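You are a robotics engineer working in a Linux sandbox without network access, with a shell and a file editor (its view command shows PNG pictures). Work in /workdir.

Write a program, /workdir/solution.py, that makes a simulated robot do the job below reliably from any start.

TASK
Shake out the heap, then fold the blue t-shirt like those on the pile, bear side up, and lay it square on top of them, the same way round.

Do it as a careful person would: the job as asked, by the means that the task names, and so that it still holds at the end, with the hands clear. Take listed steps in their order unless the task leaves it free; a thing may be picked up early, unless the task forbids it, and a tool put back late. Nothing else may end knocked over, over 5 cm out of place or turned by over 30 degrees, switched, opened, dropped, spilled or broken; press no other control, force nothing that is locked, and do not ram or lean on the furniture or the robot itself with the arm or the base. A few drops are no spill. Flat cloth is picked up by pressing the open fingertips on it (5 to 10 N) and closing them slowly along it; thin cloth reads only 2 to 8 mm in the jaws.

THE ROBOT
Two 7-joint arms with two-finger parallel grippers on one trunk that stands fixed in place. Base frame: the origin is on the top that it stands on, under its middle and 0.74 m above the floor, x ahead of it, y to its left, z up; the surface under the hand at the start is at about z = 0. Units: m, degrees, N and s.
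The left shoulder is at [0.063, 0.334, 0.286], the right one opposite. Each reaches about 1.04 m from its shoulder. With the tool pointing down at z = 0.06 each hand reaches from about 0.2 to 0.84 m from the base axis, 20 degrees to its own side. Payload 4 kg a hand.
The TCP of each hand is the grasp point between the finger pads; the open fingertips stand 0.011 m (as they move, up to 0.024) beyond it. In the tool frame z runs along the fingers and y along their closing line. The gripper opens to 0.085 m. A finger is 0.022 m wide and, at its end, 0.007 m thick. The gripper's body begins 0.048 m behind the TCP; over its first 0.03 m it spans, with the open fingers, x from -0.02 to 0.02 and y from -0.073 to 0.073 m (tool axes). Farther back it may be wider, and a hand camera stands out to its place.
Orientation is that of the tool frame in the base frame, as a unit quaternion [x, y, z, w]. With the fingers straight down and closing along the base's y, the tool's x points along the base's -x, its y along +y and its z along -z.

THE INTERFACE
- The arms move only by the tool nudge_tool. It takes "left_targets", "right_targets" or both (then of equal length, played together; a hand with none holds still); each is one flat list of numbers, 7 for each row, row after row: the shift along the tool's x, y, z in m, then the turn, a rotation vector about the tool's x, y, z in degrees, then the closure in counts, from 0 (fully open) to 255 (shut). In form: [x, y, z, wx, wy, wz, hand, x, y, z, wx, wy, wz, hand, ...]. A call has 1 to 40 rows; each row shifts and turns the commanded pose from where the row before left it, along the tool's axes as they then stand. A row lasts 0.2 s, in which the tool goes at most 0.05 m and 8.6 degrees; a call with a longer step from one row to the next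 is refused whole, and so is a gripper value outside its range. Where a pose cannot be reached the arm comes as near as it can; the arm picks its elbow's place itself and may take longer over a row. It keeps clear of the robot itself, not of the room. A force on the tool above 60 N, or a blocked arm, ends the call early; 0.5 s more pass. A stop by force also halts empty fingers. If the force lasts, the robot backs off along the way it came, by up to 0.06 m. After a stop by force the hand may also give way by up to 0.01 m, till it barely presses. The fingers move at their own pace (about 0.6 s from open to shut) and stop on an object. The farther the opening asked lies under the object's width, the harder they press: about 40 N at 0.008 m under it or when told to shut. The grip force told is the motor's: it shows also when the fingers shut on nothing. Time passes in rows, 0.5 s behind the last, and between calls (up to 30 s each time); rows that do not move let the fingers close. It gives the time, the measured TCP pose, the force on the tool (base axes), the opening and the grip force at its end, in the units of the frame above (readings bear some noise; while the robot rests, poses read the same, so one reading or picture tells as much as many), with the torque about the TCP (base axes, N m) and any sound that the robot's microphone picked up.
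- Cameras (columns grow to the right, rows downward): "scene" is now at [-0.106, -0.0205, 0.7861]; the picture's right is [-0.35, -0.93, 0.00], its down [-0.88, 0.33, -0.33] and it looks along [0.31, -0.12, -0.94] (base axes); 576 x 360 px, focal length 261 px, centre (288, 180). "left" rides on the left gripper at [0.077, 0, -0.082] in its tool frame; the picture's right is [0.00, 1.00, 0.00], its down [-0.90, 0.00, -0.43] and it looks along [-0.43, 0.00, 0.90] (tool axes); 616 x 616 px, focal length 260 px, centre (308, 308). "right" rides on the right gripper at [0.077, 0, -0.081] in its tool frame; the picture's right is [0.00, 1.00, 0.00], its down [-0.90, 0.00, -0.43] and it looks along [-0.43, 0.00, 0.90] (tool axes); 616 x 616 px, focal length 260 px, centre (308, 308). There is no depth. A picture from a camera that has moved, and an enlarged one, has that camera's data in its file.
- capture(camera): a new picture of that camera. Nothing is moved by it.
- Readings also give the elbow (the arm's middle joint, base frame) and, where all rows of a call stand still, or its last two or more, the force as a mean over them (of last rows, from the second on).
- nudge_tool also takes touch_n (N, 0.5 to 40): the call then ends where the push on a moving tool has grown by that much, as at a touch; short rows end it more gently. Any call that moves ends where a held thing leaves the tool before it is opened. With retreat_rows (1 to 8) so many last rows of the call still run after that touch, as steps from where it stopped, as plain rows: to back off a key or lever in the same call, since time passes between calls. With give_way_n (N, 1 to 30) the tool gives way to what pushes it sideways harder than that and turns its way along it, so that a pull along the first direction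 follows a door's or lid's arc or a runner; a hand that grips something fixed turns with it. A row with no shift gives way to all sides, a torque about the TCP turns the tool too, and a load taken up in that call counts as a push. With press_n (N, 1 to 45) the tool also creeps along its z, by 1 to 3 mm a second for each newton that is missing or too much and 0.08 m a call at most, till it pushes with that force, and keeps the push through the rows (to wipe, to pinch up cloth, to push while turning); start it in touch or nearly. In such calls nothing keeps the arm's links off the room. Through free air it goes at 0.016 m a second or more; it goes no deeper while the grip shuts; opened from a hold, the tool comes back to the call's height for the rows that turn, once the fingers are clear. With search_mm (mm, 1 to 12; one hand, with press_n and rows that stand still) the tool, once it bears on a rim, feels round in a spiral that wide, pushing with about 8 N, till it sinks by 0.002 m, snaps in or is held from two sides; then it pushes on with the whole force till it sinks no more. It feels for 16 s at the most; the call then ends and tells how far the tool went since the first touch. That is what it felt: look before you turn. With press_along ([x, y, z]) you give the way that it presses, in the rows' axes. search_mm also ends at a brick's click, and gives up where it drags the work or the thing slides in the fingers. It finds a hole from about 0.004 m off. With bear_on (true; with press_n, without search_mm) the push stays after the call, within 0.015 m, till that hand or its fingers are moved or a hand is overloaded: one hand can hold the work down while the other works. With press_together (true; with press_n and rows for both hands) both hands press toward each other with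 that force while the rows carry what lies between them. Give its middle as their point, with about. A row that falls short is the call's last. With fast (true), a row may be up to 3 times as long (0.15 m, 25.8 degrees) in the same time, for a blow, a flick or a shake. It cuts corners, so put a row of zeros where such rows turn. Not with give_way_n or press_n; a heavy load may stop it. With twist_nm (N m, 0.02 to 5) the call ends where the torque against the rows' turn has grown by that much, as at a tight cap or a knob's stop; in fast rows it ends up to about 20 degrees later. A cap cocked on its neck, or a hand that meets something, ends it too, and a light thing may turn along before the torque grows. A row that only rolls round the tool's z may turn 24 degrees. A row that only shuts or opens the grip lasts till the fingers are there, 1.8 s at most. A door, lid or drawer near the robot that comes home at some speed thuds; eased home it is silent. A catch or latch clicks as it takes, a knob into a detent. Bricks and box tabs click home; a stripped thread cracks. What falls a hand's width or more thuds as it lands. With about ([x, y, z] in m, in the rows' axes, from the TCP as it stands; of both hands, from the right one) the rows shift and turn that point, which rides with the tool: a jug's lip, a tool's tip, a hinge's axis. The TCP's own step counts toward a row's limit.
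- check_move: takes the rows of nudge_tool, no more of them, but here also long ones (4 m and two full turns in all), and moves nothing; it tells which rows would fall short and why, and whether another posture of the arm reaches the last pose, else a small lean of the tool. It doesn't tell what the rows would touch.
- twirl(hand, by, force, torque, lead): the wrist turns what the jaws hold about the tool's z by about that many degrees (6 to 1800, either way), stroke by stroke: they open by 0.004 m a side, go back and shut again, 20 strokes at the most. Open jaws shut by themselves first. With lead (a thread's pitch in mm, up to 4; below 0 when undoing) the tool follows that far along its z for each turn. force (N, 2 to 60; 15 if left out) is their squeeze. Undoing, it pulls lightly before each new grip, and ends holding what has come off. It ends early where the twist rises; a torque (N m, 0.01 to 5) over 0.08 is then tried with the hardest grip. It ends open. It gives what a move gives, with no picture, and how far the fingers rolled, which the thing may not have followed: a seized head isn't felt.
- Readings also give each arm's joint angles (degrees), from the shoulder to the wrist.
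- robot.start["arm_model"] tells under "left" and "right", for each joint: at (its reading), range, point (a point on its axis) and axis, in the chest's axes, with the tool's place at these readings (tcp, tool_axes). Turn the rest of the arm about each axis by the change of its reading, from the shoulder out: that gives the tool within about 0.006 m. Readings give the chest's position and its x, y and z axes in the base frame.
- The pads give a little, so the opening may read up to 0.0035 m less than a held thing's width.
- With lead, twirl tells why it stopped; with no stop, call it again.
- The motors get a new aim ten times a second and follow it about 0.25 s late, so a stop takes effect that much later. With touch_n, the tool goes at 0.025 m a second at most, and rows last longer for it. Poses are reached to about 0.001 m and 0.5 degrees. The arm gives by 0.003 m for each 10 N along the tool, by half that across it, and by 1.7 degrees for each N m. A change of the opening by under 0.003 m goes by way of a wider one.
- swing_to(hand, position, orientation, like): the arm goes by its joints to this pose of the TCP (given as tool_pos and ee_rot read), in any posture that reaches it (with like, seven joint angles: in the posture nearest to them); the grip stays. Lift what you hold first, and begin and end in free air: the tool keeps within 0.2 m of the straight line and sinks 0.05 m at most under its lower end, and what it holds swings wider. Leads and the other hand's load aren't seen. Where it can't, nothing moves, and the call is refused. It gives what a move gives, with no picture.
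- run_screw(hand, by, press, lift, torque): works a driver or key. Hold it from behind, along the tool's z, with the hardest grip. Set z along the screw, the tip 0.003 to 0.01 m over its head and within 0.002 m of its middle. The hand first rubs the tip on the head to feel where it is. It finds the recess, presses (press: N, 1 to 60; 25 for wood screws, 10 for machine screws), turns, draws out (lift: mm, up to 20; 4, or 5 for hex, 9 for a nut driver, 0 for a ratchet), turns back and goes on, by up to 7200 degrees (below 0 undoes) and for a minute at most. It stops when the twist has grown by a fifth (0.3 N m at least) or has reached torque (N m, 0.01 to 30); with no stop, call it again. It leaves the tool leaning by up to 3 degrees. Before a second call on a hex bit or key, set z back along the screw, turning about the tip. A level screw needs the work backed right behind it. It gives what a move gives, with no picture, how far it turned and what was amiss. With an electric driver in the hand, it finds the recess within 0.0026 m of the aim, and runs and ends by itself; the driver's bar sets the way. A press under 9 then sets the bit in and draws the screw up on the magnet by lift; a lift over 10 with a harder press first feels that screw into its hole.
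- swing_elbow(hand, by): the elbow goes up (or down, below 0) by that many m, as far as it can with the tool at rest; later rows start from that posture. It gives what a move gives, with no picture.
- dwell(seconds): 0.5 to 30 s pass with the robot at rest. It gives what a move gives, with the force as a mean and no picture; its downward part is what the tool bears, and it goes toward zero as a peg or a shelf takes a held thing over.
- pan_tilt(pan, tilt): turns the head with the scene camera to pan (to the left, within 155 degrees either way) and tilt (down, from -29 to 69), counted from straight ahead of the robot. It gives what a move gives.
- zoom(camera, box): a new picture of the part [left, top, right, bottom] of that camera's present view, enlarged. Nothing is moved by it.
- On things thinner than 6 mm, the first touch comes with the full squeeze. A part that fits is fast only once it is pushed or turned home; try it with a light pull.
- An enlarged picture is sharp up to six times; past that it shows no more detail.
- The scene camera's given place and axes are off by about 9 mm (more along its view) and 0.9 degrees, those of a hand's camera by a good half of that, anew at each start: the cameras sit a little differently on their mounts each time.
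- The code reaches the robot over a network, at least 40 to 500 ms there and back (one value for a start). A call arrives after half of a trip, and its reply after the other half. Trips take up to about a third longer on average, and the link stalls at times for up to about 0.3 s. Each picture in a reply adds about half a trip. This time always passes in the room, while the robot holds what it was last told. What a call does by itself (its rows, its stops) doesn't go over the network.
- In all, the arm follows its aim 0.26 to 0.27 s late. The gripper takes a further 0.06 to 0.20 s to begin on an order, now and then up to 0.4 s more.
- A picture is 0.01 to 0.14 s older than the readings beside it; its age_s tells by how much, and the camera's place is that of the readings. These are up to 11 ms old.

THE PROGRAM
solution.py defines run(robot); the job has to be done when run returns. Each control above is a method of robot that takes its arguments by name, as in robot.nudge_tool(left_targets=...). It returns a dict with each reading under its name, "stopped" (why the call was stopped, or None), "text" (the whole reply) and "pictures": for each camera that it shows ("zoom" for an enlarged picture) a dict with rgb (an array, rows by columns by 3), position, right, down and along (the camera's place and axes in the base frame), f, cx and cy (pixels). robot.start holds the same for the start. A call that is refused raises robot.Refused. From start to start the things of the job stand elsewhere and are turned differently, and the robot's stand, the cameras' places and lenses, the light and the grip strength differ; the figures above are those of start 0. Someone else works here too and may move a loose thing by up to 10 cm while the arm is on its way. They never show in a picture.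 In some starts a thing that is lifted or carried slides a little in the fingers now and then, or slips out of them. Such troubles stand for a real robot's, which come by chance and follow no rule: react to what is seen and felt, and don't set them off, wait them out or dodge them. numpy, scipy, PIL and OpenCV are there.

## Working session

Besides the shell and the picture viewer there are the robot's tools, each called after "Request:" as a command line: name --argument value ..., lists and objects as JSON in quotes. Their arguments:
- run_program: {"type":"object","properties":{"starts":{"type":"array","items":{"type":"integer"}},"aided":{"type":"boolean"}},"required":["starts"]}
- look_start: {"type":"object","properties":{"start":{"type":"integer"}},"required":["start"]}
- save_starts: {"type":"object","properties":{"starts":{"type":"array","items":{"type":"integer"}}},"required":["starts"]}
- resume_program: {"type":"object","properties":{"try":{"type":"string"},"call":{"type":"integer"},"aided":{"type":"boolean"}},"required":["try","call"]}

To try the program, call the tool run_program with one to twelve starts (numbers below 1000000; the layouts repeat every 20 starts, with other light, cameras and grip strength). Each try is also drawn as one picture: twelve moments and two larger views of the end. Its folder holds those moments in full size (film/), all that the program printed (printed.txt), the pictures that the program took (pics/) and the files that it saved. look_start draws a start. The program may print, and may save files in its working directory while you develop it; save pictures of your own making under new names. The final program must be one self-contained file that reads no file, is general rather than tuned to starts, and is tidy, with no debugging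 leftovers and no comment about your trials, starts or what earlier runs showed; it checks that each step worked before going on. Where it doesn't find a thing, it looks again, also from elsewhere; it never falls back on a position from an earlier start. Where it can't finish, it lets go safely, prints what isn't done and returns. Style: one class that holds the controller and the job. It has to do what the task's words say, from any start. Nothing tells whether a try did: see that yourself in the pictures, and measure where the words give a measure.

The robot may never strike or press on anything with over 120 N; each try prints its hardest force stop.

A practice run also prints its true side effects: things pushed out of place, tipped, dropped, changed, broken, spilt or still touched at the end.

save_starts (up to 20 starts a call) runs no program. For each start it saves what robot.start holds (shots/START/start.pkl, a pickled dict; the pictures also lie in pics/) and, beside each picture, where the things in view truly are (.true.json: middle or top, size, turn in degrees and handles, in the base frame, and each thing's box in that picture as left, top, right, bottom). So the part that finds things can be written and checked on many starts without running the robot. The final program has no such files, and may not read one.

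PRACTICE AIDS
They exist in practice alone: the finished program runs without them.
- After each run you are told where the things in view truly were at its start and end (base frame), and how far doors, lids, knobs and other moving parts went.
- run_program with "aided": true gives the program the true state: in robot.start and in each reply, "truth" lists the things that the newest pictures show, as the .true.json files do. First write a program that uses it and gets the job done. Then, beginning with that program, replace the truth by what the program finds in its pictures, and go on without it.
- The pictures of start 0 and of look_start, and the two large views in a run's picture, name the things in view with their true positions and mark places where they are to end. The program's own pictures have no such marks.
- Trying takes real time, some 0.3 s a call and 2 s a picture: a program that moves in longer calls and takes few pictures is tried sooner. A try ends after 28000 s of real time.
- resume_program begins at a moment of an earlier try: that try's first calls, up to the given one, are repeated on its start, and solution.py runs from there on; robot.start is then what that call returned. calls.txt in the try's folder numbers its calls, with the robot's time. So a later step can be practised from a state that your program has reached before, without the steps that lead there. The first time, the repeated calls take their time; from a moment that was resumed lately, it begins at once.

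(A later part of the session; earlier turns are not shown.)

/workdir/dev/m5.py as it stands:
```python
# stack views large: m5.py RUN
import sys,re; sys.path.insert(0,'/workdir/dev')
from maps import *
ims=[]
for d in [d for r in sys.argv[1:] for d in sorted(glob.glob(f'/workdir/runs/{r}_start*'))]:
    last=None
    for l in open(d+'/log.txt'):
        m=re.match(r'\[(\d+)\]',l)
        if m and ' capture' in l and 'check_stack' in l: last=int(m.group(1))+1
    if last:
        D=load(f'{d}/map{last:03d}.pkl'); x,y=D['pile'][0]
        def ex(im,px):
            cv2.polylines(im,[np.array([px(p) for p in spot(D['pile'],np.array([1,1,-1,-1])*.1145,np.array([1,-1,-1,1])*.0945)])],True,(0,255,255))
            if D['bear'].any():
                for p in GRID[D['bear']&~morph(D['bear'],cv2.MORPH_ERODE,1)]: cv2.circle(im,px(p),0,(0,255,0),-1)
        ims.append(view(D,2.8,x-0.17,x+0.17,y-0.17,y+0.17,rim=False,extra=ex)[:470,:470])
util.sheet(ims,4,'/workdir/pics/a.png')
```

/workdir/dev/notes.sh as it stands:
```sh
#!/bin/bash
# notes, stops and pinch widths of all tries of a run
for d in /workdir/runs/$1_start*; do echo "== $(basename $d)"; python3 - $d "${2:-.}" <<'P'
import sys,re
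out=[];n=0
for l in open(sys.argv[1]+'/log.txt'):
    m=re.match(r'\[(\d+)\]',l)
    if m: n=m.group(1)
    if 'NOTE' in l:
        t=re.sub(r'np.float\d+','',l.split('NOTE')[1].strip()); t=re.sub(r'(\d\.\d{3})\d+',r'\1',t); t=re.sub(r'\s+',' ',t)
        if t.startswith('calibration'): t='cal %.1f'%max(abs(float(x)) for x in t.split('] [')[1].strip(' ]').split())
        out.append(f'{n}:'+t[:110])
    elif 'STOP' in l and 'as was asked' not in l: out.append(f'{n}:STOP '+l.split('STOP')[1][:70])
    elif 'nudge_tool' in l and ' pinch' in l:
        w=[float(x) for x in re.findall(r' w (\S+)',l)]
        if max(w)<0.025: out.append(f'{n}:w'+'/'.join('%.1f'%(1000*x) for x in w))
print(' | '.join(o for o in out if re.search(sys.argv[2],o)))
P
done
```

```bash
cd /workdir && python3 dev/m5.py 024 && wc -l src/*.py && cat src/50_job.py
```

```text
  174 src/00_head.py
  484 src/20_motion.py
  217 src/30_vision.py
  159 src/40_handle.py
  283 src/50_job.py
 1317 total
    # ------------------------------------------------------------------ the job

    def get_ready(self):
        """Find the wall, the free part of the table and the pile."""
        self.call("pan_tilt", pan=-5, tilt=60)
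        self.survey()
        self.move({hand: (None, None, LOOSE) for hand in HANDS})
        for hand in HANDS:
            self.duck(hand)
        self.park()
        bare = self.survey()
        taken = GRID[morph(~bare, cv2.MORPH_OPEN, 4) & (GRID > 0.22).all(-1) & (GRID[..., 0] < self.wall - 0.05)]
        self.lane = np.clip(taken[:, 1].min(initial=1) - 0.36, -0.08, -0.01)
        self.note("lane", self.wall, self.lane)
        self.calibrate(bare)
        self.survey()
        self.find_pile()

    def recover(self):
        """After a mishap, put down what is still held and get the hands clear."""
        holding = [hand for hand in HANDS if self.holds(hand) and self.goal[hand][0][2] > 0.2]
        busy = [hand for hand in HANDS if self.grip[hand] == SHUT or self.goal[hand][0][2] < 0.1]
        if holding:
            with contextlib.suppress(Trouble):
                self.move(*(self.station({hand: self.middle(z) + [0, 0.2 * SIDE[hand], 0] for hand in busy},
                                         {hand: self.heading(hand) for hand in busy}) for z in (0.25, 0.03)))
        if busy:
            with contextlib.suppress(Trouble):
                self.move({hand: (None, None, LOOSE) for hand in busy})
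                self.let_go(*busy)

    def persist(self, step, times):
        """Do a step, and begin it anew where it goes wrong."""
        for _ in range(times - 1):
            try:
                return step()
            except Trouble as trouble:
                self.note("again", step.__name__, trouble)
                self.recover()
        return step()

    def heading(self, hand):
        """The side that a hand's camera would be on with the fingers set upright."""
        axes = self.goal[hand][1]
        return bearing([axes[0, 0] - axes[1, 1], axes[1, 0] + axes[0, 1]])

    @staticmethod
    def lies_on_its_face(shirt, body):
        """Whether the shirt lies at full length with its bear down and its neck toward the robot."""
        return (area_of(shirt["bear"]) < 0.0005 and abs(wrap(bearing(body[1]) - 180)) < 15
                and within(body, shirt["outline"])[0].max() > LENGTH - 0.05)

    def fetch(self):
        """Look for the shirt with a hand's camera, and carry it to the free table."""
        place, z = None, 0.0
        for view in (spot(self.pile, 0.15, 0), np.array([0.36, -0.4]), self.middle(0)[:2]):
            with contextlib.suppress(Trouble):
                depth = ndimage.distance_transform_edt(self.look_down(view, 0.02, self.off_pile(0.04))["mask"])
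                place = GRID.reshape(-1, 2)[depth.argmax()]
                break
        if place is None and self.reached_pile:
            place, z = spot(self.pile, 0.04, 0), PILE_TOP + 0.005
        if place is None:
            raise Trouble("the shirt is not to be seen")
        stops = at(place, 0.2), at((0.4, -0.45), 0.26), self.middle(0.3), self.middle(0.05) + [0, 0.12, 0]
        self.move(*self.pinch([self.descent({RIGHT: place}, {RIGHT: heading}, z)
                               + [self.station({RIGHT: stop}, {RIGHT: heading}) for stop in stops]
                               for heading in (90, -90, 0, 180)])[1])
        self.let_go(RIGHT)
        self.reached_pile = False

    def find_shirt(self):
        """Map the shirt on the free table, after fetching it there if need be."""
        with contextlib.suppress(Trouble):
            shirt = self.look()
            if shirt["middle"][1] > -0.36:
                return shirt
        self.fetch()
        return self.look()

    def corner_pairs(self, tips, left_at, by_hem):
        """Pairs of corners to shake the shirt by, the best first, without the one just left.

        Sharp corners far apart open it most; those a body's width apart may be the hem's.
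        """
        pairs = []
        for (a, _, sharp_a), (b, _, sharp_b) in itertools.combinations(tips, 2):
            gap = np.linalg.norm(a - b)
            fresh = any(all(np.linalg.norm(tip - place) > 0.11 for place in left_at) for tip in (a, b))
            if fresh and by_hem and 0.15 < gap < 0.31:
                pairs.append((sharp_a + sharp_b + self.random.uniform(0, 20), a, b))
            if fresh and not by_hem and gap > 0.27:
                pairs.append((1000 * gap + min(sharp_a, 90) + min(sharp_b, 90), a, b))
        return [pair[1:] for pair in sorted(pairs, key=lambda pair: -pair[0])]

    def single_grips(self, shirt, tips):
        """Places to lift the shirt by with one hand, the best first."""
        tips = tips + [(shirt["middle"], self.random.uniform(0, 180), 0)]
        return [tip[:2] for tip in sorted(tips, key=lambda tip: (
            0.3 * abs(tip[0][0] - 0.4) - np.linalg.norm(tip[0] - shirt["middle"])
            - 0.0005 * min(tip[2], 90) + self.random.uniform(0, 0.02)))]

    def spread(self):
        """Shake the shirt out till it lies flat and ready for folding."""
        left_at, by_corners, by_hem, misses = [], 0, 0, 0
        for _ in range(20):
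            shirt = self.persist(self.find_shirt, 3)
            body = self.body_of(shirt)
            self.note("spread", bool(body), area_of(shirt["mask"]), body and within(body, shirt["outline"])[0].max())
            if body and self.lies_on_its_face(shirt, body) and area_of(shirt["mask"]) > 0.127 - 0.003 * by_hem:
                return
            tips = [(tip + (TAB + 0.015 * (misses % 4)) * inward, bearing(inward), sharpness)
                    for tip, inward, sharpness in corners_of(shirt["outline"])]
            steps = []
            if body and by_hem < 5:
                steps += [(self.shake_out, spot(body, 0.004 + 0.008 * (misses % 3), np.array([1, -1]) * (WIDTH / 2 - 0.016)), True)]
            if by_corners in (2, 4):
                steps += [(self.shake_out, pair, True) for pair in self.corner_pairs(tips, left_at, True)[:2]]
            if by_corners < 6:
                steps += [(self.shake_out, pair, False) for pair in self.corner_pairs(tips, left_at, False)[:2]]
            steps += [(self.draw_out, *grip) for grip in self.single_grips(shirt, tips)]
            try:
                left_at, misses = self.first_with_room(steps), 0
                by_corners, by_hem = (by_corners + (not body), by_hem + bool(body)) if left_at else (0, 0)
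            except Trouble as trouble:
                self.note("trouble", trouble)
                left_at, misses = [], misses + 1
                self.recover()
        raise Trouble("the shirt could not be shaken out flat")

    def fold(self, edges, crease, height, land):
        path, landed = self.arc(edges, crease, height, land)
        self.move(*self.take_edges(edges, path), pace=0.025)
        self.check_hold(*edges)
        self.smooth_off({hand: outward for hand, (_, outward) in landed.items()})

    def fold_side(self, shirt, body, hand, width):
        """Lay the side that is toward a hand, with its sleeve, over onto the back."""
        side = -SIDE[hand]
        outward = bearing(body[1]) + 90 * side
        along, across = within(body, shirt["outline"])
        sleeve = shirt["outline"][np.argmax(side * across + 0.25 * along - (along < 0.2))]
        edge = (side * across)[along < 0.04].max()
        hem = spot(body, 0.018, side * np.clip(edge, width / 2 - 0.025, width / 2 + 0.01))
        crease = spot(body, 0, side * (width / 2 - FLAP - 0.004)), body[1]
        self.first_with_room((self.fold, {hand: (hem, outward + slant), OTHER[hand]: (sleeve, outward + slant)},
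                              crease, 0.3, 0.018) for slant in (0, 15, -15))

    def fold_top(self, shirt, body):
        """Lay the top over onto the hem, which brings the bear up."""
        cells = GRID[shirt["mask"]]
        along = within(body, cells)[0]
        lower, upper = cells[along < 0.12].mean(0), cells[along > along.max() - 0.12].mean(0)
        strip, neck = (upper, unit(upper - lower)), bearing(upper - lower)
        along, across = within(strip, shirt["outline"])

        def shoulder(out):
            return spot(strip, along[np.abs(across - out) < 0.004].max(initial=along.max() - 0.04), out)

        to_wall = self.wall - spot(strip, along.max(), 0)[0]
        crease = spot(strip, along.max() - min(PILE_LENGTH + 0.007, to_wall / 2), 0), course(neck + 90)
        self.first_with_room(
            (self.fold, {hand: (shoulder(-out * side), neck - slant * side) for hand, side in SIDE.items()},
             crease, 0.26, 0.024) for out, slant in ((0.078, 55), (0.082, 70), (0.078, 40)))

    def sides_folded(self, shirt):
        """How many sides of the shirt lie folded in, and the frame of its body."""
        for count in range(3):
            width = WIDTH - count * FLAP
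            body = self.body_of(shirt, width, laid_out=True)
            if body:
                along, across = within(body, shirt["outline"])
                self.note("sides", count, across.min() + width / 2, across.max() - width / 2, along.max())
                if along.max() > LENGTH - 0.07 and all(
                        (-SIDE[hand] * across).max() < width / 2 + 0.04 for hand in HANDS[:count]):
                    return count, body
        raise Trouble("the shirt did not fold as it should")

    def folded(self, shirt):
        """The shirt as a packet, if it has the pile's size and shows its bear; else None."""
        packet = self.packet_of(shirt)
        if packet:
            self.note("packet", packet["size"], bearing(packet["frame"][1]), area_of(packet["bear"]))
        if (packet and np.abs(packet["size"] - [PILE_LENGTH, PILE_WIDTH]).max() < 0.05
                and area_of(packet["bear"]) > 0.003):
            return packet
        return None

    def fold_up(self):
        """Fold both sides in and then the top down, looking at the result of each fold."""
        self.note("sleeves")
        for _ in range(8):
            shirt = self.look()
            if self.folded(shirt):
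                return
            count, body = self.sides_folded(shirt)
            try:
                if count < 2:
                    self.fold_side(shirt, body, HANDS[count], WIDTH - count * FLAP)
                else:
                    self.fold_top(shirt, body)
            except Trouble as trouble:
                self.note("trouble", trouble)
                self.recover()
        raise Trouble("the shirt could not be folded")

    def slide_path(self, fold):
        """The path on which the packet, drawn by the middle of its fold, ends square on the pile.

        The packet trails like a cart, so the path is laid out for its axle. The hand rises
        before the pile, so that the packet's corners clear the pile's edge.
        """
        axle = 0.15
        end, corner = axle - PILE_LENGTH / 2 + 0.006, spot(self.pile, 0.28, 0.012)
        stops = [spot(fold, axle, 0), spot(fold, axle - 0.1, 0),
                 np.array([max(corner[0] + 0.07, 0.32), max(corner[1] + 0.1, self.pile[0][1] + 0.05)]),
                 corner, spot(self.pile, end, 0.005)]
        track = interpolate.BSpline([0, 0, 0, 1, 2, 3, 3, 3], stops, 2)
        path = []
        for share in np.linspace(0, 3, 22)[1:]:
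            ahead = unit(track(share, 1))
            place = track(share) + (axle - TAB) * ahead
            z = np.interp(np.linalg.norm(place - spot(self.pile, end - axle + TAB, 0)),
                          [0, 0.06, 0.15, 0.26, 0.34], [0.072, 0.08, 0.11, 0.11, 0.025])
            path.append(({RIGHT: at(place, z)}, {RIGHT: bearing(-ahead) - bearing(fold[1])}))
        return path

    def stack(self):
        """Draw the folded shirt onto the pile."""
        self.find_pile()
        packet = self.folded(self.look())
        if packet is None or abs(bearing(packet["frame"][1]) - 30) > 70:
            raise Trouble("the folded shirt does not lie ready")
        frame = packet["middle"], packet["frame"][1]
        along, across = within(frame, packet["outline"])
        fold = spot(frame, along[np.abs(across) < 0.015].min() + 0.002, 0), frame[1]
        way = self.take_edges({RIGHT: (fold[0], bearing(-fold[1]))}, self.slide_path(fold), rounded=True)
        self.reached_pile = True
        self.move(*way, pace=0.025)
        self.check_hold(RIGHT)
        self.smooth_off({RIGHT: bearing(-self.pile[1])})

    def smooth_out(self):
        """Stroke the stacked shirt outward from its middle, where drawing it leaves a trough."""
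        way = self.approach([
            [{RIGHT: (at(spot(self.pile, along, 0), PILE_TOP + z), aim(bearing(self.pile[1]) + turn, 20)),
              "stiff": (10, 1, 10)} for along in (-0.025, 0.02, 0.065) for z in (0.07, 0.028)]
            for turn in (180, 0)])[1]
        for high, low in zip(way[::2], way[1::2]):
            self.move(dict(high, **{RIGHT: (*high[RIGHT], LOOSE)}), low)
            self.move({"rows": 8}, {RIGHT: (low[RIGHT][0] - 0.01 * UP, None, OPEN), "rows": 7}, {"rows": 2},
                      press_n=2.5, press_along=(-UP @ self.goal[RIGHT][1]).tolist())
            self.move(high)
        self.let_go(RIGHT)

    def check_stack(self):
        """See that the shirt lies on the pile, square, bear up and the same way round."""
        top = self.folded(self.look_down(self.pile[0], PILE_TOP + 0.02))
        if top is None:
            raise Trouble("the shirt does not lie folded on the pile")
        along, across = within(self.pile, GRID[top["bear"]])
        slant = np.degrees(np.arctan2(2 * np.cov(along, across)[0, 1], along.var() - across.var())) / 2
        overhang = area_of(top["mask"] & self.off_pile(0.03))
        self.note("stacked", along.mean(), across.mean(), slant, overhang)
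        if not (-0.08 < along.mean() < 0 and abs(across.mean()) < 0.03 and abs(slant) < 20 and overhang < 0.001):
            raise Trouble("the shirt does not lie square on the pile")

    def do_job(self):
        self.spread()
        self.fold_up()
        self.persist(self.stack, 2)
        self.persist(self.check_stack, 2)

    def run(self):
        try:
            self.persist(self.get_ready, 3)
            self.persist(self.do_job, 4)
        except Trouble as trouble:
            self.recover()
            print(f"The shirt is not folded and stacked as asked: {trouble}.")
        if self.wall:
            with contextlib.suppress(Trouble):
                self.park()
```

View /workdir/pics/a.png

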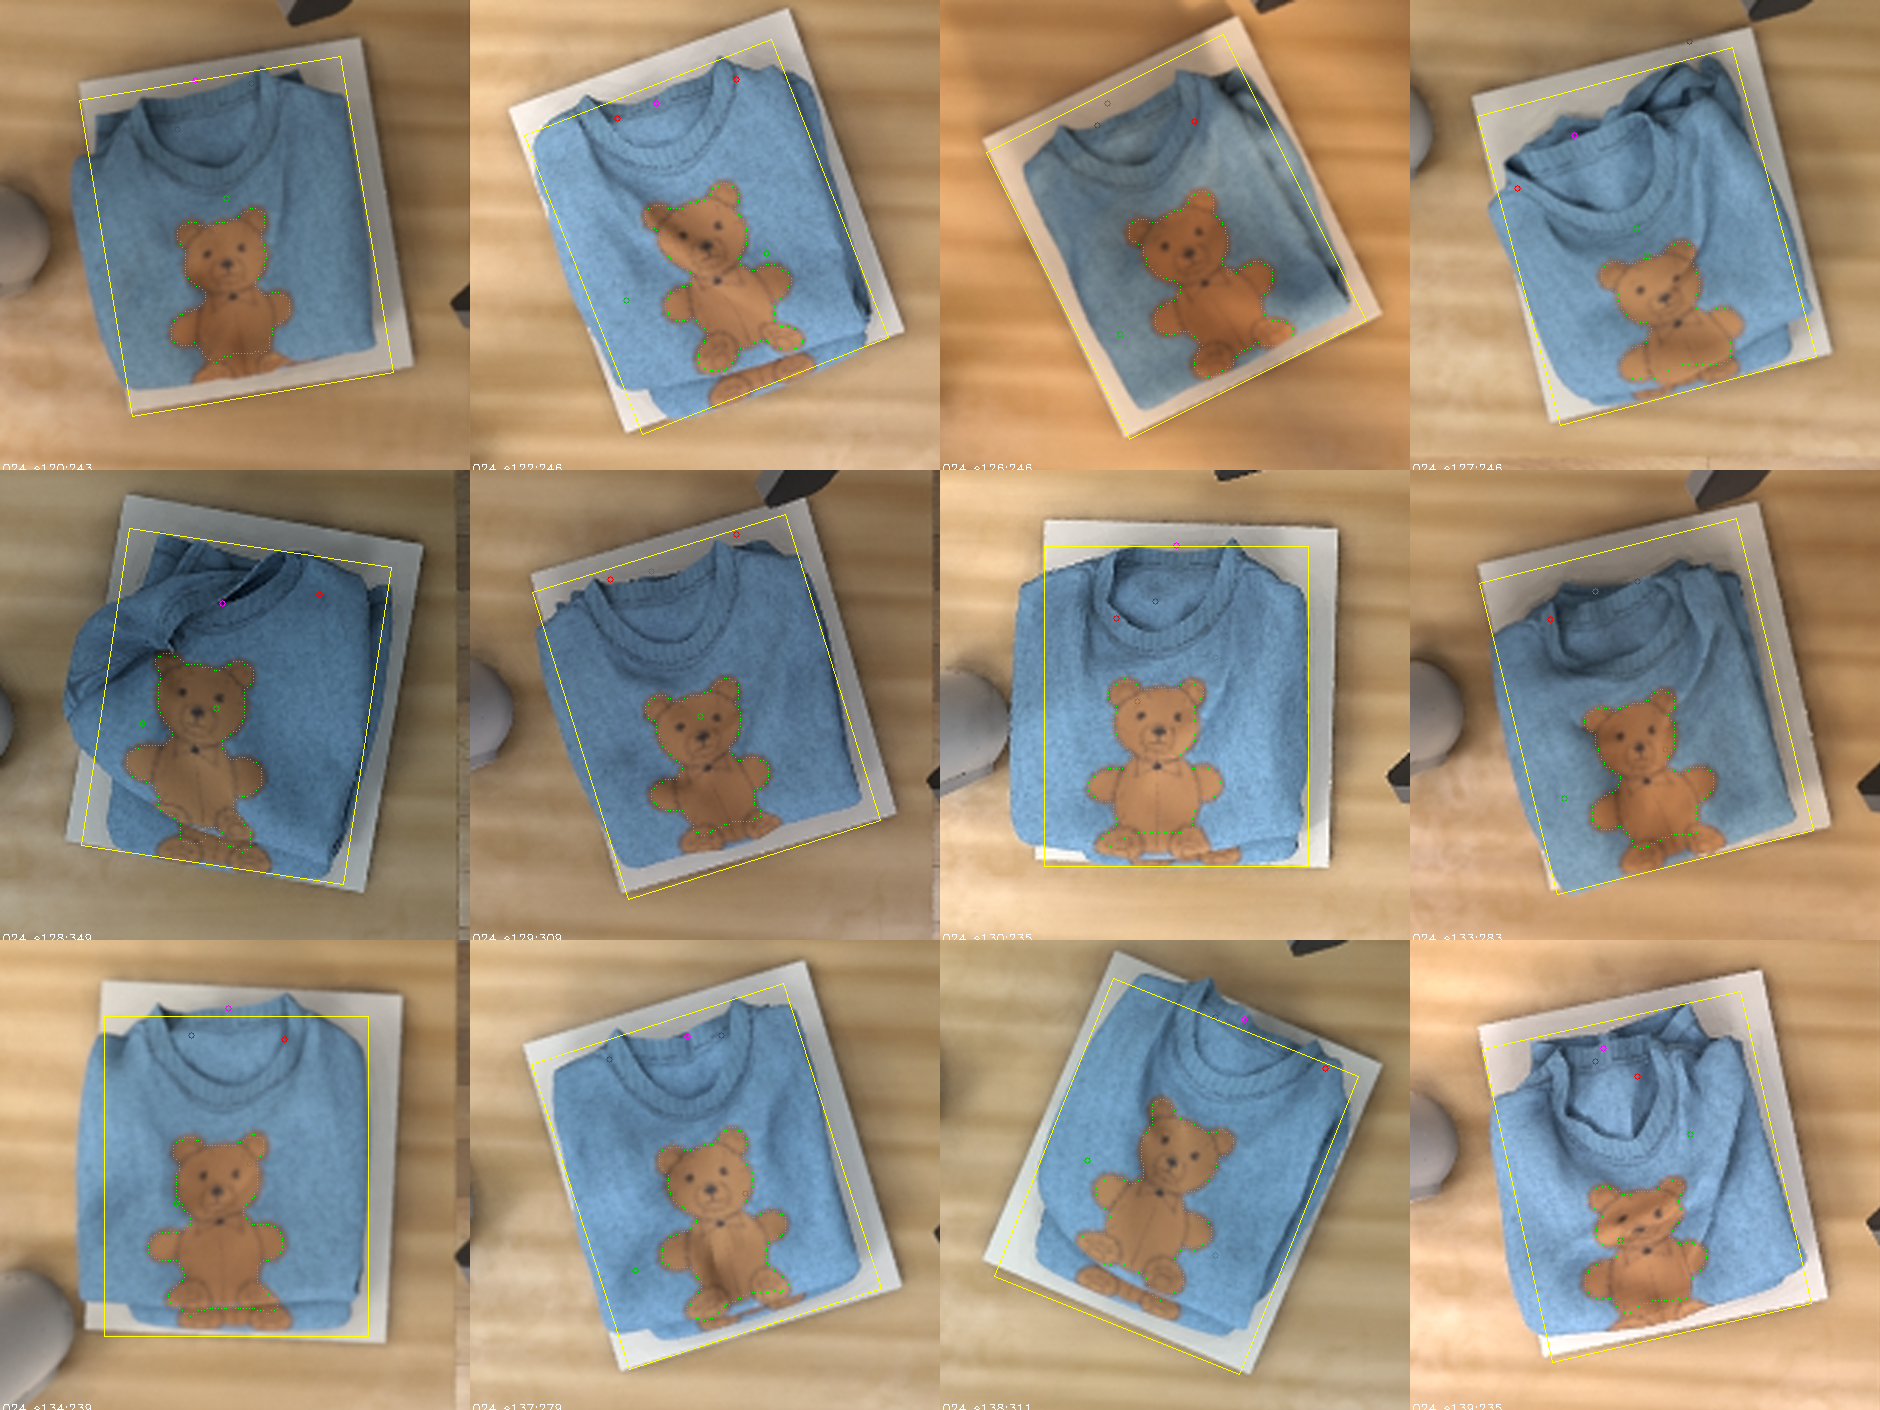

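```bash
cd /workdir && dev/notes.sh 024 'trouble|again|STOP|stacked' | cut -c1-420; cat dev/m5.py; ls runs 2>/dev/null | tail -3; ls
```

```text
== 024_start120
227:stacked -0.053 0.012 -5.353 0.0 | 243:stacked -0.040 0.012 -5.726 0.0
== 024_start122
230:stacked -0.041 -0.012 -7.896 0.0 | 246:stacked -0.032 0.001 2.919 0.0
== 024_start126
228:stacked -0.047 -0.013 -0.421 0.0 | 246:stacked -0.042 -0.004 4.226 0.0
== 024_start127
229:stacked -0.069 -0.001 13.024 0.0 | 246:stacked -0.063 -0.000 6.221 0.0
== 024_start128
333:stacked -0.050 -0.000 2.476 0.0 | 349:stacked -0.037 0.019 14.809 0.0
== 024_start129
169:STOP  stopped in row 9 (right hand): the held thing left the tool; the comm | 169:trouble stopped in row 9 (right hand): the held thing left the tool; the commanded pose is now the measured on | 292:stacked -0.041 0.005 -0.685 0.0 | 309:stacked -0.040 0.010 -1.623 0.0
== 024_start130
219:stacked -0.060 0.018 -1.820 0.0 | 235:stacked -0.048 0.015 -1.006 0.0
== 024_start133
266:stacked -0.049 0.003 2.431 0.0 | 283:stacked -0.052 0.011 2.781 0.0
== 024_start134
223:stacked -0.046 0.014 4.669 0.0 | 239:stacked -0.043 0.012 3.507 0.0
== 024_start137
262:stacked -0.043 -0.002 -6.953 0.0 | 279:stacked -0.040 0.001 -4.724 0.0
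== 024_start138
295:stacked -0.028 -0.013 -6.798 0.0 | 311:stacked -0.026 0.004 1.465 0.0
== 024_start139
218:stacked -0.055 0.012 0.582 0.0 | 235:stacked -0.053 0.014 -3.138 0.0
# stack views large: m5.py RUN
import sys,re; sys.path.insert(0,'/workdir/dev')
from maps import *
ims=[]
for d in [d for r in sys.argv[1:] for d in sorted(glob.glob(f'/workdir/runs/{r}_start*'))]:
    last=None
    for l in open(d+'/log.txt'):
        m=re.match(r'\[(\d+)\]',l)
        if m and ' capture' in l and 'check_stack' in l: last=int(m.group(1))+1
    if last:
        D=load(f'{d}/map{last:03d}.pkl'); x,y=D['pile'][0]
        def ex(im,px):
            cv2.polylines(im,[np.array([px(p) for p in spot(D['pile'],np.array([1,1,-1,-1])*.1145,np.array([1,-1,-1,1])*.0945)])],True,(0,255,255))
            if D['bear'].any():
                for p in GRID[D['bear']&~morph(D['bear'],cv2.MORPH_ERODE,1)]: cv2.circle(im,px(p),0,(0,255,0),-1)
        ims.append(view(D,2.8,x-0.17,x+0.17,y-0.17,y+0.17,rim=False,extra=ex)[:470,:470])
util.sheet(ims,4,'/workdir/pics/a.png')
024_start137
024_start138
024_start139
build.sh
dev
pics
runs
shots
solution.py
src
start0
```

```bash
cd /workdir && cat dev/m4.py && python3 dev/m4.py 0.9 024 127 128 139 133 130 126
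```

```text
# first fold sequence and the stack: m4.py SCALE RUN starts
import sys,re; sys.path.insert(0,'/workdir/dev')
from maps import *
scale,run=float(sys.argv[1]),sys.argv[2]; ims=[]; S=int(250*scale)
for d in ([f'/workdir/runs/{run}_start{s}' for s in sys.argv[3:]] or sorted(glob.glob(f'/workdir/runs/{run}_start*'))):
    L=open(d+'/log.txt').read().split('\n'); n=0; seqs=[]
    for l in L:
        m=re.match(r'\[(\d+)\]',l)
        if m: n=int(m.group(1))
        if 'NOTE sleeves' in l: seqs.append([[],None])
        if m and ' zoom' in l and 'fold_up' in l: seqs[-1][0].append(n)
        if m and ' capture' in l and 'check_stack' in l: seqs[-1][1]=n+1
    for seq,last in seqs:
        row=[]
        for k in seq[:3]+seq[3:][-1:]:
            D=load(f'{d}/map{k:03d}.pkl'); w=min(D['wall'],0.69); y=GRID[D['mask']][:,1].mean(); row.append(cv2.resize(view(D,scale,w-0.48,w+0.02,y-0.25,y+0.25,rim=False),(S,S)))
        if not row: continue
        row+=[0*row[0]]*(4-len(row))
        if last:
            D=load(f'{d}/map{last:03d}.pkl'); x,y=D['pile'][0]
            def ex(im,px): cv2.polylines(im,[np.array([px(p) for p in spot(D['pile'],np.array([1,1,-1,-1])*.1145,np.array([1,-1,-1,1])*.0945)])],True,(0,255,255))
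            row.append(cv2.resize(view(D,scale*1.39,x-0.18,x+0.18,y-0.18,y+0.18,rim=False,extra=ex),(S,S)))
        else: row.append(0*row[0])
        ims+=row
util.sheet(ims,5 if scale>0.8 else 10,'/workdir/pics/a.png')
```

View /workdir/pics/a.png

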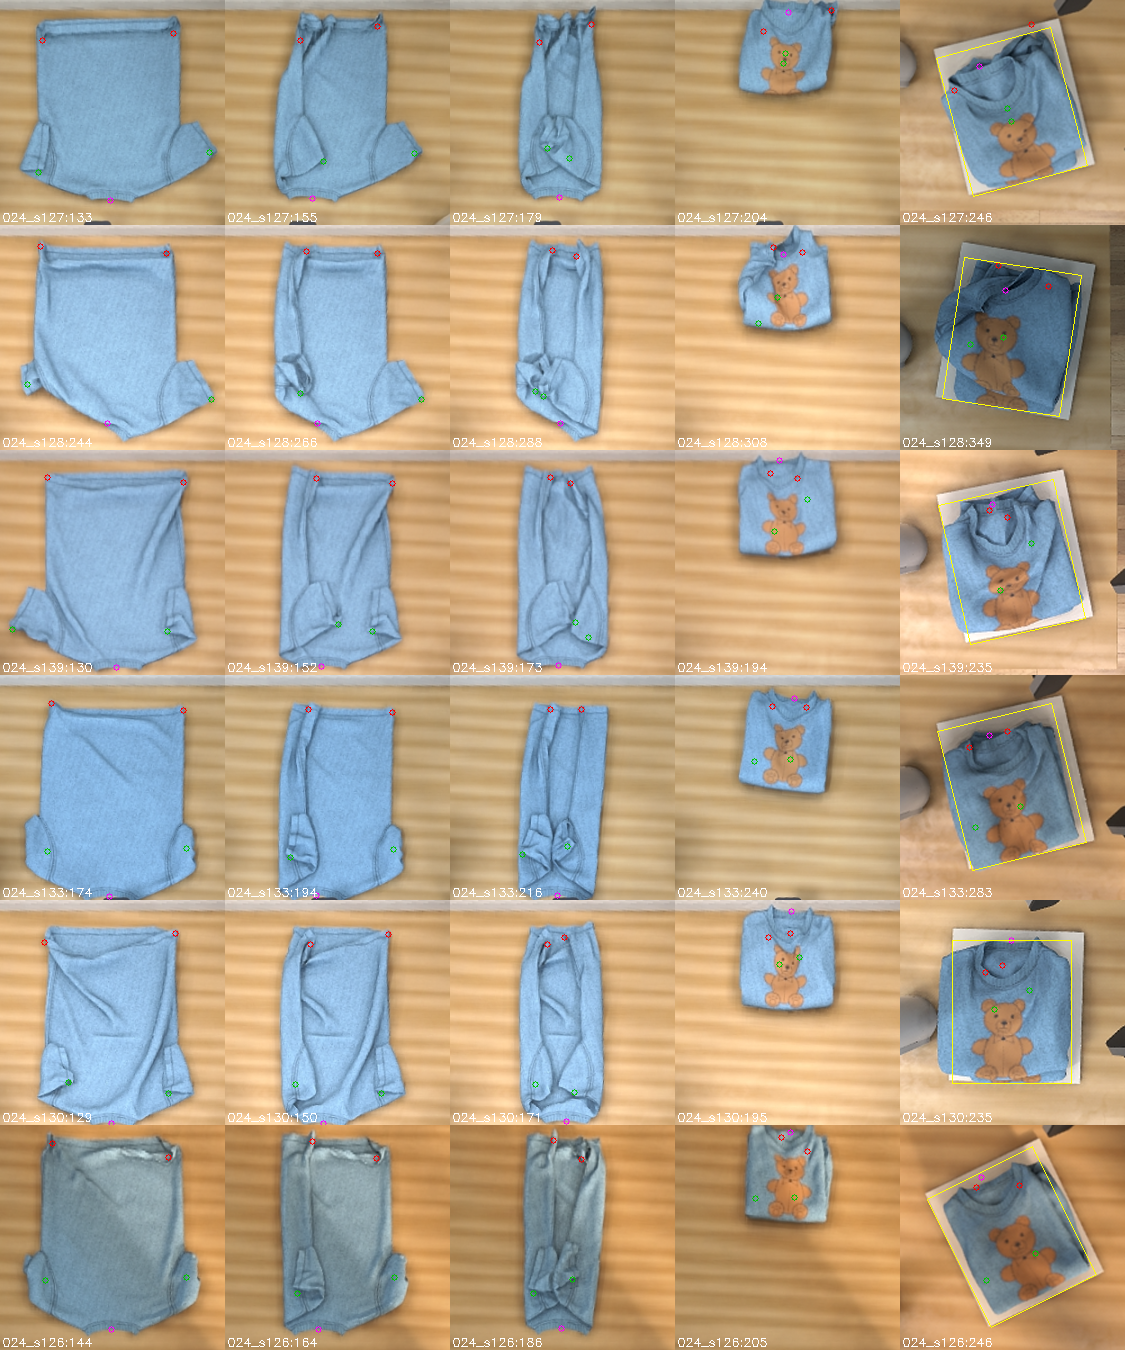

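```bash
cd /workdir && sed -e 's/last=int(m.group(1))+1/last=last or int(m.group(1))+1/' dev/m5.py > /tmp/m5first.py && python3 /tmp/m5first.py 024 && cat src/30_vision.py src/40_handle.py
```

```text
    # ------------------------------------------------------------------ seeing

    def corrected(self, picture, mount=None):
        """A head camera picture with the camera's true seat on its mount worked in."""
        mount = self.mount if mount is None else mount
        axes = np.array([picture["right"], picture["down"], picture["along"]]).T
        right, down, along = (axes @ Rotation.from_rotvec(mount[3:]).as_matrix()).T
        return dict(picture, position=picture["position"] + axes @ mount[:3],
                    right=right, down=down, along=along)

    def capture(self, camera):
        return self.call("capture", camera=camera)["pictures"][camera]

    def close_up(self, points):
        """An enlarged head camera picture that holds all the points."""
        pixels = project(self.corrected(self.head), points)
        size = self.head["rgb"].shape[1::-1]
        box = [int(edge) for edge in np.r_[np.clip(pixels.min(0), 0, size),
                                           np.clip(pixels.max(0) + 1, 0, size)]]
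        return self.corrected(self.call("zoom", camera="scene", box=box)["pictures"]["zoom"])

    @staticmethod
    def tints(rgb):
        """Blueness and redness, both independent of brightness."""
        red, green, blue = np.moveaxis(np.log(cv2.GaussianBlur(rgb.astype(np.float32), (0, 0), 0.8) + 5), -1, 0)
        return np.dstack([blue - red, red - 1.6 * green + 0.6 * blue])

    def wood_in(self, rgb, place):
        """The tints of the table round a place, as this camera sees them in this light."""
        tints = self.tints(rgb)[(np.linalg.norm(GRID - place, axis=-1) < 0.33) & rgb.all(-1)]
        return np.median(tints[tints[:, 0] < np.percentile(tints[:, 0], 10) + 0.25], axis=0)

    def survey(self):
        """Learn the table's colour and find the wall; tell where the wood is bare."""
        self.head = self.capture("scene")
        rgb = from_above(self.corrected(self.head))
        self.wood = self.wood_in(rgb, (0.2, -0.1))
        bare = (self.tints(rgb)[..., 0] - self.wood[0] < 0.22) & rgb.all(-1)
        edge = bare[:-12] & bare[5:-7] & ~bare[6:-6] & ~bare[12:] & rgb.all(-1)[12:]
        ahead = GRID[6:-6, 0, 0]
        votes = ndimage.gaussian_filter1d(edge.sum(1) * 1.0 * (ahead > 0.4), 2.5)
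        if votes.max() < 6:
            raise Trouble("the table's far edge is not to be seen")
        self.wall = float(ahead[votes.argmax()])
        return bare

    def sight_fingertips(self, hand):
        """Find a shut hand's fingertips in a close-up: (picture, their place, their pixel)."""
        tip, axes = self.measured(hand)
        picture = self.close_up(tip + 0.09 * np.vstack([np.eye(3), -np.eye(3)]))

        def block(half_x, half_y, start, end):
            corners = [tip + axes @ [x, y, z] for x in (-half_x, half_x)
                       for y in (-half_y, half_y) for z in (start, end)]
            hull = cv2.convexHull(np.round(16 * (project(picture, corners) - 0.5)).astype(np.int32))
            return cv2.fillConvexPoly(np.zeros(red.shape, np.float32), hull, 1.0, shift=4)

        red = cv2.GaussianBlur(picture["rgb"][..., 0].astype(np.float32), (0, 0), 1)
        grey = (self.tints(picture["rgb"])[..., 0] - self.wood[0] - 0.1) / 0.15
        dark = np.clip(np.maximum((0.65 - red / np.median(red)) / 0.2, grey), 0, 1)
        pattern = 2 * block(0.011, 0.007, -0.023, 0.001) - block(0.017, 0.013, -0.019, 0.009)
        left, top, width, height = cv2.boundingRect((pattern != 0).astype(np.uint8))
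        match = cv2.matchTemplate(dark, pattern[top:top + height, left:left + width], cv2.TM_CCORR)
        rows, columns = np.indices(match.shape)
        leeway = 0.05 * picture["f"] / np.linalg.norm(tip - picture["position"])
        match[np.hypot(columns - left, rows - top) > leeway] = 0
        row, column = np.unravel_index(match.argmax(), match.shape)
        return picture, tip, project(picture, tip) + [column - left, row - top]

    def calibrate(self, bare):
        """Find the head camera's seat by showing it the fingertips over bare wood."""
        spots = GRID[ndimage.distance_transform_edt(bare) * CELL > 0.1]
        sights = []
        far = self.wall - 0.13
        for wishes in ([(far, 0.2), (far, -0.35)], [(0.18, 0.1), (0.3, -0.33)], [(0.4, 0.05), (0.4, -0.25)]):
            for hand, wish in zip(HANDS, wishes):
                place = spots[np.linalg.norm(spots - wish, axis=1).argmin()]
                ways = [[{hand: (at(place, z), aim(heading * SIDE[hand], 35)), "stiff": (2, 2, 2)}
                         for z in (0.125, 0.03)] for heading in (-85, -110)]
                try:
                    high, low = self.approach(ways)[1]
                    self.move({hand: (*high[hand], SHUT)}, low, {"rows": 3})
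                except Trouble:
                    continue
                sights.append(self.sight_fingertips(hand))
                self.move(high)
        if len(sights) < 4:
            raise Trouble("the head camera could not be calibrated")

        def misses(mount):
            return np.concatenate([(project(self.corrected(picture, mount), tip) - pixel)
                                   / picture["f"] / 0.002 for picture, tip, pixel in sights])

        def residuals(mount):
            return np.r_[np.arcsinh(misses(mount)), mount / [0.01, 0.01, 0.015, 0.016, 0.016, 0.016]]

        self.mount = optimize.least_squares(residuals, np.zeros(6), x_scale=0.01).x
        self.note("calibration", self.mount, misses(self.mount))

    def cloth_in(self, rgb, wood, allowed):
        """Masks of the largest piece of blue cloth and of its bear in a map."""
        blueness, redness = np.moveaxis(self.tints(rgb) - wood, -1, 0)
        core = morph((blueness > 0.77) & allowed & rgb.all(-1), cv2.MORPH_OPEN, 1)
        blue = morph(core, cv2.MORPH_DILATE, 2) & (blueness > 0.5)
        orange = morph((cv2.GaussianBlur(redness, (0, 0), 1.2) > 0.075) & (blueness < 0.4),
                       cv2.MORPH_OPEN, 2)
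        near = ndimage.binary_fill_holes(morph(blue, cv2.MORPH_CLOSE, 30))
        mask = largest(ndimage.binary_fill_holes(morph(blue | orange & near, cv2.MORPH_CLOSE, 2)))
        return mask, morph(mask & (blueness < 0.35), cv2.MORPH_OPEN, 3)

    def shirt_in(self, rgb, wood, allowed):
        """The shape of the blue cloth in a map of the table."""
        mask, bear = self.cloth_in(rgb, wood, allowed)
        self.note_map(rgb, mask, bear)
        if area_of(mask) < 0.008:
            raise Trouble("the shirt is not to be seen")
        return dict(mask=mask, bear=bear, outline=outline_of(mask), middle=GRID[mask].mean(0))

    def look(self):
        """Take the hands out of the way and map the shirt as it lies on the table."""
        self.park()
        picture = self.close_up([(x, y, 0) for x in (-0.08, self.wall + 0.02) for y in (-0.5, 0.38)])
        return self.shirt_in(from_above(picture, 0.004), self.wood, (GRID[..., 0] < self.wall + 0.03)
                             & (np.linalg.norm(GRID - self.pile[0], axis=-1) > 0.2))

    @staticmethod
    def packet_of(shirt):
        """A folded shirt with its size and its frame (middle, way to the collar); None without a bear."""
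        solid = morph(shirt["mask"], cv2.MORPH_OPEN, 8)
        if area_of(solid) < 0.02:
            return None
        mask = cv2.fillConvexPoly(np.zeros(MAP_SHAPE), cv2.convexHull(np.argwhere(solid.T)), 1) > 0
        bear = largest(morph(mask & ~shirt["mask"] | shirt["bear"], cv2.MORPH_OPEN, 4))
        if area_of(bear) < 0.0015:
            return None
        outline = outline_of(mask)
        middle, size, angle = cv2.minAreaRect(outline.astype(np.float32))
        quarters = round(wrap(bearing(middle - GRID[bear].mean(0)) - angle) / 90)
        return dict(shirt, bear=bear, outline=outline, size=np.roll(size, quarters),
                    frame=(np.array(middle), course(angle + 90 * quarters)))

    @staticmethod
    def body_of(shirt, width=WIDTH, laid_out=False):
        """The hem's middle and the way to the neck, if the lower body lies flat; else None.

        Of a shirt that has been laid out it is known that the hem is toward the wall.
        """
        mask = shirt["mask"]
        depth = CELL * (ndimage.distance_transform_edt(mask) - ndimage.distance_transform_edt(~mask))
        rim = np.array([(0, across) for across in np.linspace(-0.42, 0.42, 16) * width]
                       + [(along, side * width / 2) for side in (1, -1)
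                          for along in np.linspace(0.03, 0.18, 10)])

        def misses(pose):
            return sample(depth, spot((pose[:2], course(pose[2])), *rim.T))

        tips = [corner[0] for corner in corners_of(shirt["outline"])]
        guesses = [[*shirt["middle"] + [0.2, 0], 180]] if laid_out else [
            [*(a + b) / 2, bearing(b - a) + 90] for a, b in itertools.permutations(tips, 2)
            if abs(np.linalg.norm(b - a) - width) < 0.06
            and (shirt["middle"] - a) @ course(bearing(b - a) + 90) > 0.08]
        if not guesses:
            return None
        best = min((optimize.least_squares(misses, guess, loss="soft_l1", f_scale=0.006, x_scale=[0.01, 0.01, 3])
                    for guess in guesses), key=lambda fit: fit.cost)
        body = best.x[:2], course(best.x[2])
        along, across = within(body, GRID)
        inside = (along > 0.012) & (along < 0.19) & (np.abs(across) < width / 2 - 0.015)
        beside = (along < 0.17) & ((along < -0.015) | (np.abs(across) > width / 2 + 0.02))
        amiss = area_of((inside & ~mask) | (beside & mask))
        return body if amiss < (0.003 if laid_out else 0.002) else None

    def look_hanging(self):
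        """How far the shirt hangs down between the hands, and how much bear (m²) it shows."""
        left, right = (self.goal[hand][0] for hand in HANDS)
        drop = np.arange(0, left[2] + 0.06, CELL)
        across = np.linspace(left, right, int(np.linalg.norm(left - right) / CELL))
        plane = across - drop[:, None, None] * UP
        picture = self.close_up([plane[i, j] + offset for i in (0, -1) for j in (0, -1)
                                 for offset in ([0, 0.08, 0.05], [0, -0.08, 0])])
        mask, bear = self.cloth_in(colours_at(picture, plane), self.wood, True)
        if not mask.any():
            raise Trouble("nothing hangs between the hands")
        return drop[mask.any(1)].max(), area_of(bear[drop > 0.08])

    def look_down(self, place, z, allowed=True):
        """Map the cloth round a place, at height z, with the right hand's camera."""
        self.approach([[{RIGHT: (at(place - 0.09 * course(heading), 0.26), aim(heading, 30)),
                         "stiff": (3, 3, 1)}] for heading in (120, 150, 180, 210, 240)])
        self.move({RIGHT: (None, None, OPEN)}, {"rows": 3})
        rgb = from_above(self.capture(RIGHT), z)
        self.move({RIGHT: (None, None, LOOSE)})
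        return self.shirt_in(rgb, self.wood_in(rgb, place + [0.08, 0.12]),
                             (np.linalg.norm(GRID - place, axis=-1) < 0.3) & allowed)

    def off_pile(self, margin):
        """The map's cells that are farther than a margin from the pile."""
        along, across = within(self.pile, GRID)
        return (np.abs(along) > PILE_LENGTH / 2 + margin) | (np.abs(across) > PILE_WIDTH / 2 + margin)

    def find_pile(self):
        """Measure the pile's middle and the way to its collar, from straight above it."""
        places = [np.array([self.wall - back, -0.57]) for back in (0.5, 0.3, 0.68)]
        for place in ([self.pile[0]] if self.pile else []) + places:
            for _ in range(3):
                seen = None
                with contextlib.suppress(Trouble):
                    seen = self.packet_of(self.look_down(place, PILE_TOP))
                if seen is None:
                    break
                moved, place = np.linalg.norm(seen["frame"][0] - place), seen["frame"][0]
                self.note("pile", place, bearing(seen["frame"][1]), seen["size"])
                if moved < 0.04 and np.abs(seen["size"] - [PILE_LENGTH, PILE_WIDTH]).max() < 0.035:
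                    self.pile = seen["frame"]
                    return
        raise Trouble("the pile is not to be seen")

    # ------------------------------------------------------------------ handling cloth

    def descent(self, places, headings, z=0.0):
        """The two stations, high and low, by which hands come down on places."""
        low = self.station({hand: np.array([min(place[0], self.wall - 0.03), place[1], z + 0.012])
                            for hand, place in places.items()}, headings, True)
        return [{hand: (place + 0.1 * UP, axes) for hand, (place, axes) in low.items()},
                dict(low, stiff=(30, 2, 30))]

    def pinch(self, ways, drift=None):
        """Pinch the cloth where one of the ways comes down; tell its index and further stations.

        A hand with a drift moves by it as the jaws close, so that one finger can stay put.
        """
        index, (high, low, *further) = self.approach(ways)
        hands = [hand for hand in HANDS if hand in low]
        drift = {hand: at((drift or {}).get(hand, (0, 0)), 0) for hand in hands}
        for force, deeper in ((6, 0.0), (9, 0.6)):
            places = {hand: low[hand][0] + deeper * drift[hand] for hand in hands}
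            self.move({hand: (*high[hand], AJAR) for hand in hands},
                      dict({hand: (places[hand], low[hand][1]) for hand in hands}, stiff=low["stiff"]))
            shut = {hand: (places[hand] + drift[hand], None, SHUT) for hand in hands}
            self.move({"rows": 2}, dict(shut, rows=5, stiff=(30, 30, 30)), {}, press_n=force)
            hands = [hand for hand in hands if not self.holds(hand)]
            if not hands:
                return index, further
        raise Trouble(f"the {hands[0]} hand caught no cloth")

    def check_hold(self, *hands):
        for hand in hands:
            if not self.holds(hand):
                raise Trouble(f"the {hand} hand holds no cloth")

    def let_go(self, *hands):
        """Open the jaws a little and rise from the cloth."""
        self.move({**{hand: (None, None, LOOSE) for hand in hands}, "rows": 2},
                  {hand: () for hand in hands},
                  {hand: (self.goal[hand][0] + 0.1 * UP * (self.goal[hand][0][2] < 0.15),) for hand in hands})

    def shake(self, hands, stroke, times):
        self.check_hold(*hands)
        targets = {}
        for hand in hands:
            step = np.asarray(stroke) @ self.goal[hand][1]
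            targets[hand + "_targets"] = [float(number) for sign in (1, 0, -1, 0) * times
                                          for number in (*sign * step, 0, 0, 0, SHUT)]
        if self.call("nudge_tool", fast=True, **targets)["stopped"]:
            self.goal.update({hand: self.measured(hand) for hand in hands})
        self.check_hold(*hands)

    def middle(self, z):
        """A point over the middle of the free part of the table."""
        return np.array([min(self.wall - 0.23, 0.42), self.lane, z])

    def draw_out(self, place, inward):
        """Lift the shirt at one place, shake it loose and trail it across the free table."""
        ways = []
        for hand, heading in itertools.product(HANDS, (inward, inward + 180)):
            carry = {hand: min((90, -90), key=lambda h: abs(wrap(h - heading)))}
            stops = [self.middle(z) + [0.02, SIDE[hand] * y, 0] for y, z in
                     ((0, 0.32), (-0.04, 0.48), (-0.2, 0.46), (0, 0.25), (0.2, 0.05), (0.25, 0.02))]
            ways.append(self.descent({hand: place}, {hand: heading})
                        + [self.station({hand: at(place, 0.16)}, {hand: heading})]
                        + [self.station({hand: stop}, carry) for stop in stops])
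        index, way = self.pinch(ways)
        hand = HANDS[index // 2]
        self.move(*way[:3])
        self.shake([hand], [0, 0, -0.1], 2)
        self.move(dict(way[3], pace=0.02), *way[4:])
        self.let_go(hand)
        return []

    def pair(self, middle, span, facing, cameras):
        """A station with the hands a span apart, the left one toward the bearing facing."""
        offset = at(course(facing), 0) * span / 2
        return self.station({LEFT: middle + offset, RIGHT: middle - offset},
                            {hand: facing + cameras[hand] for hand in HANDS})

    def laying(self, span, cameras, length):
        """Stations that lay hanging cloth down, the hands going toward the wall."""
        last = self.middle(0.035)
        last[0] = min(self.wall - 0.06, last[0] + length / 2)
        first = np.array([max(last[0] - length - 0.04, 0.11), last[1], length - 0.035])
        return [self.pair(stop, span, 90, cameras) for stop in (first + 0.055 * UP, *np.linspace(first, last, 5))]

    def turning(self, span, cameras, way_round):
        """Stations that lay hanging cloth down so far turned that the hands can change places."""
        return [self.pair(self.middle(z) + [0, y, 0], span, 90 + way_round * turn, cameras)
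                for y, z, turn in ((-0.15, 0.42, 30), (-0.08, 0.3, 60), (0.04, 0.16, 90), (0.2, 0.035, 105))]

    def shake_out(self, places, by_hem):
        """Shake the shirt out between both hands and lay it down; tell where the hands left it."""
        left, right = sorted(places, key=lambda place: -place[1])
        facing, gap = bearing(left - right), np.linalg.norm(left - right)
        span = max(gap - 0.004, 0.255) if by_hem else gap + 0.015
        lift = np.linspace([*(left + right) / 2, 0.16, gap - 0.01, facing], [*self.middle(HANG), span, 90], 3)
        choices = [dict(zip(HANDS, turns)) for turns in
                   ((180, 0), (0, 180), (0, 0), (180, 180), (-90, -90), (90, 90))]
        index, way = self.pinch([
            self.descent({LEFT: left, RIGHT: right}, {hand: facing + cameras[hand] for hand in HANDS})
            + [self.pair(stop[:3], *stop[3:], cameras) for stop in lift]
            + self.laying(span, cameras, LENGTH if by_hem else 0.33) for cameras in choices])
        cameras = choices[index]
        self.move(*way[:3])
        self.shake(HANDS, [0.07, 0, -0.04], 2)
        self.call("dwell", seconds=0.5)
        length, bear = self.look_hanging()
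        self.note("hanging", span, length, bear)
        way = self.laying(span, cameras, LENGTH if by_hem else min(length, 0.4))
        if by_hem and bear > 0.001:
            way = max((self.turning(span, cameras, way_round) for way_round in (1, -1)),
                      key=lambda option: self.from_here(option)[0])
        self.move(*way, pace=0.035)
        left_at = [self.goal[hand][0][:2] for hand in HANDS]
        self.let_go(*HANDS)
        return left_at

    def take_edges(self, edges, path, rounded=False):
        """Gather up edges, given as (place, outward bearing); tell the stations of the path.

        The path lists (fingertip places, turns of the jaws since the pinch) for the hands.
        A rounded edge is met aslant from outside, so that the jaws close round its crest.
        """
        ways = []
        for sides in itertools.product((90, -90), repeat=len(edges)):
            headings = {hand: edges[hand][1] + side for hand, side in zip(edges, sides)}
            starts = {hand: place - (TAB - 0.017) * course(outward) for hand, (place, outward) in edges.items()}
            high, low = self.descent(starts, headings)
            if rounded:
                high = {hand: (low[hand][0] + at(0.07 * course(outward), 0.07), low[hand][1])
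                        for hand, (_, outward) in edges.items()}
            ways.append([high, low] + [self.station(places, {hand: headings[hand] + turns[hand] for hand in edges})
                                       for places, turns in path])
        return self.pinch(ways, {hand: -0.017 * course(edges[hand][1]) for hand in edges})[1]

    @staticmethod
    def arc(edges, crease, height, land):
        """The path on which held edges go over a crease (a frame), and the edges as they land."""
        landed, path = {}, []
        for hand, (place, outward) in edges.items():
            along, across = within(crease, place)
            landed[hand] = spot(crease, along, -across), 2 * bearing(crease[1]) - outward
        for angle in np.radians([40, 75, 110, 145, 180]):
            share, places, turns = (1 - np.cos(angle)) / 2, {}, {}
            for hand in edges:
                start, end = (place - TAB * course(outward) for place, outward in (edges[hand], landed[hand]))
                rise = height * np.linalg.norm(end - start) * np.sin(angle)
                places[hand] = at(start + share * (end - start), land + rise)
                turns[hand] = share * wrap(landed[hand][1] + 180 - edges[hand][1])
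            path.append((places, turns))
        return path, landed

    def smooth_off(self, outwards):
        """Let go of edges and stroke them flat in doing so."""
        self.move({**{hand: (None, None, 205) for hand in outwards}, "rows": 2}, {hand: () for hand in outwards},
                  {hand: (self.goal[hand][0] + at(0.03 * course(outward), 0.003),)
                   for hand, outward in outwards.items()}, pace=0.012)
        self.move({hand: (self.goal[hand][0] + 0.1 * UP,) for hand in outwards})
```

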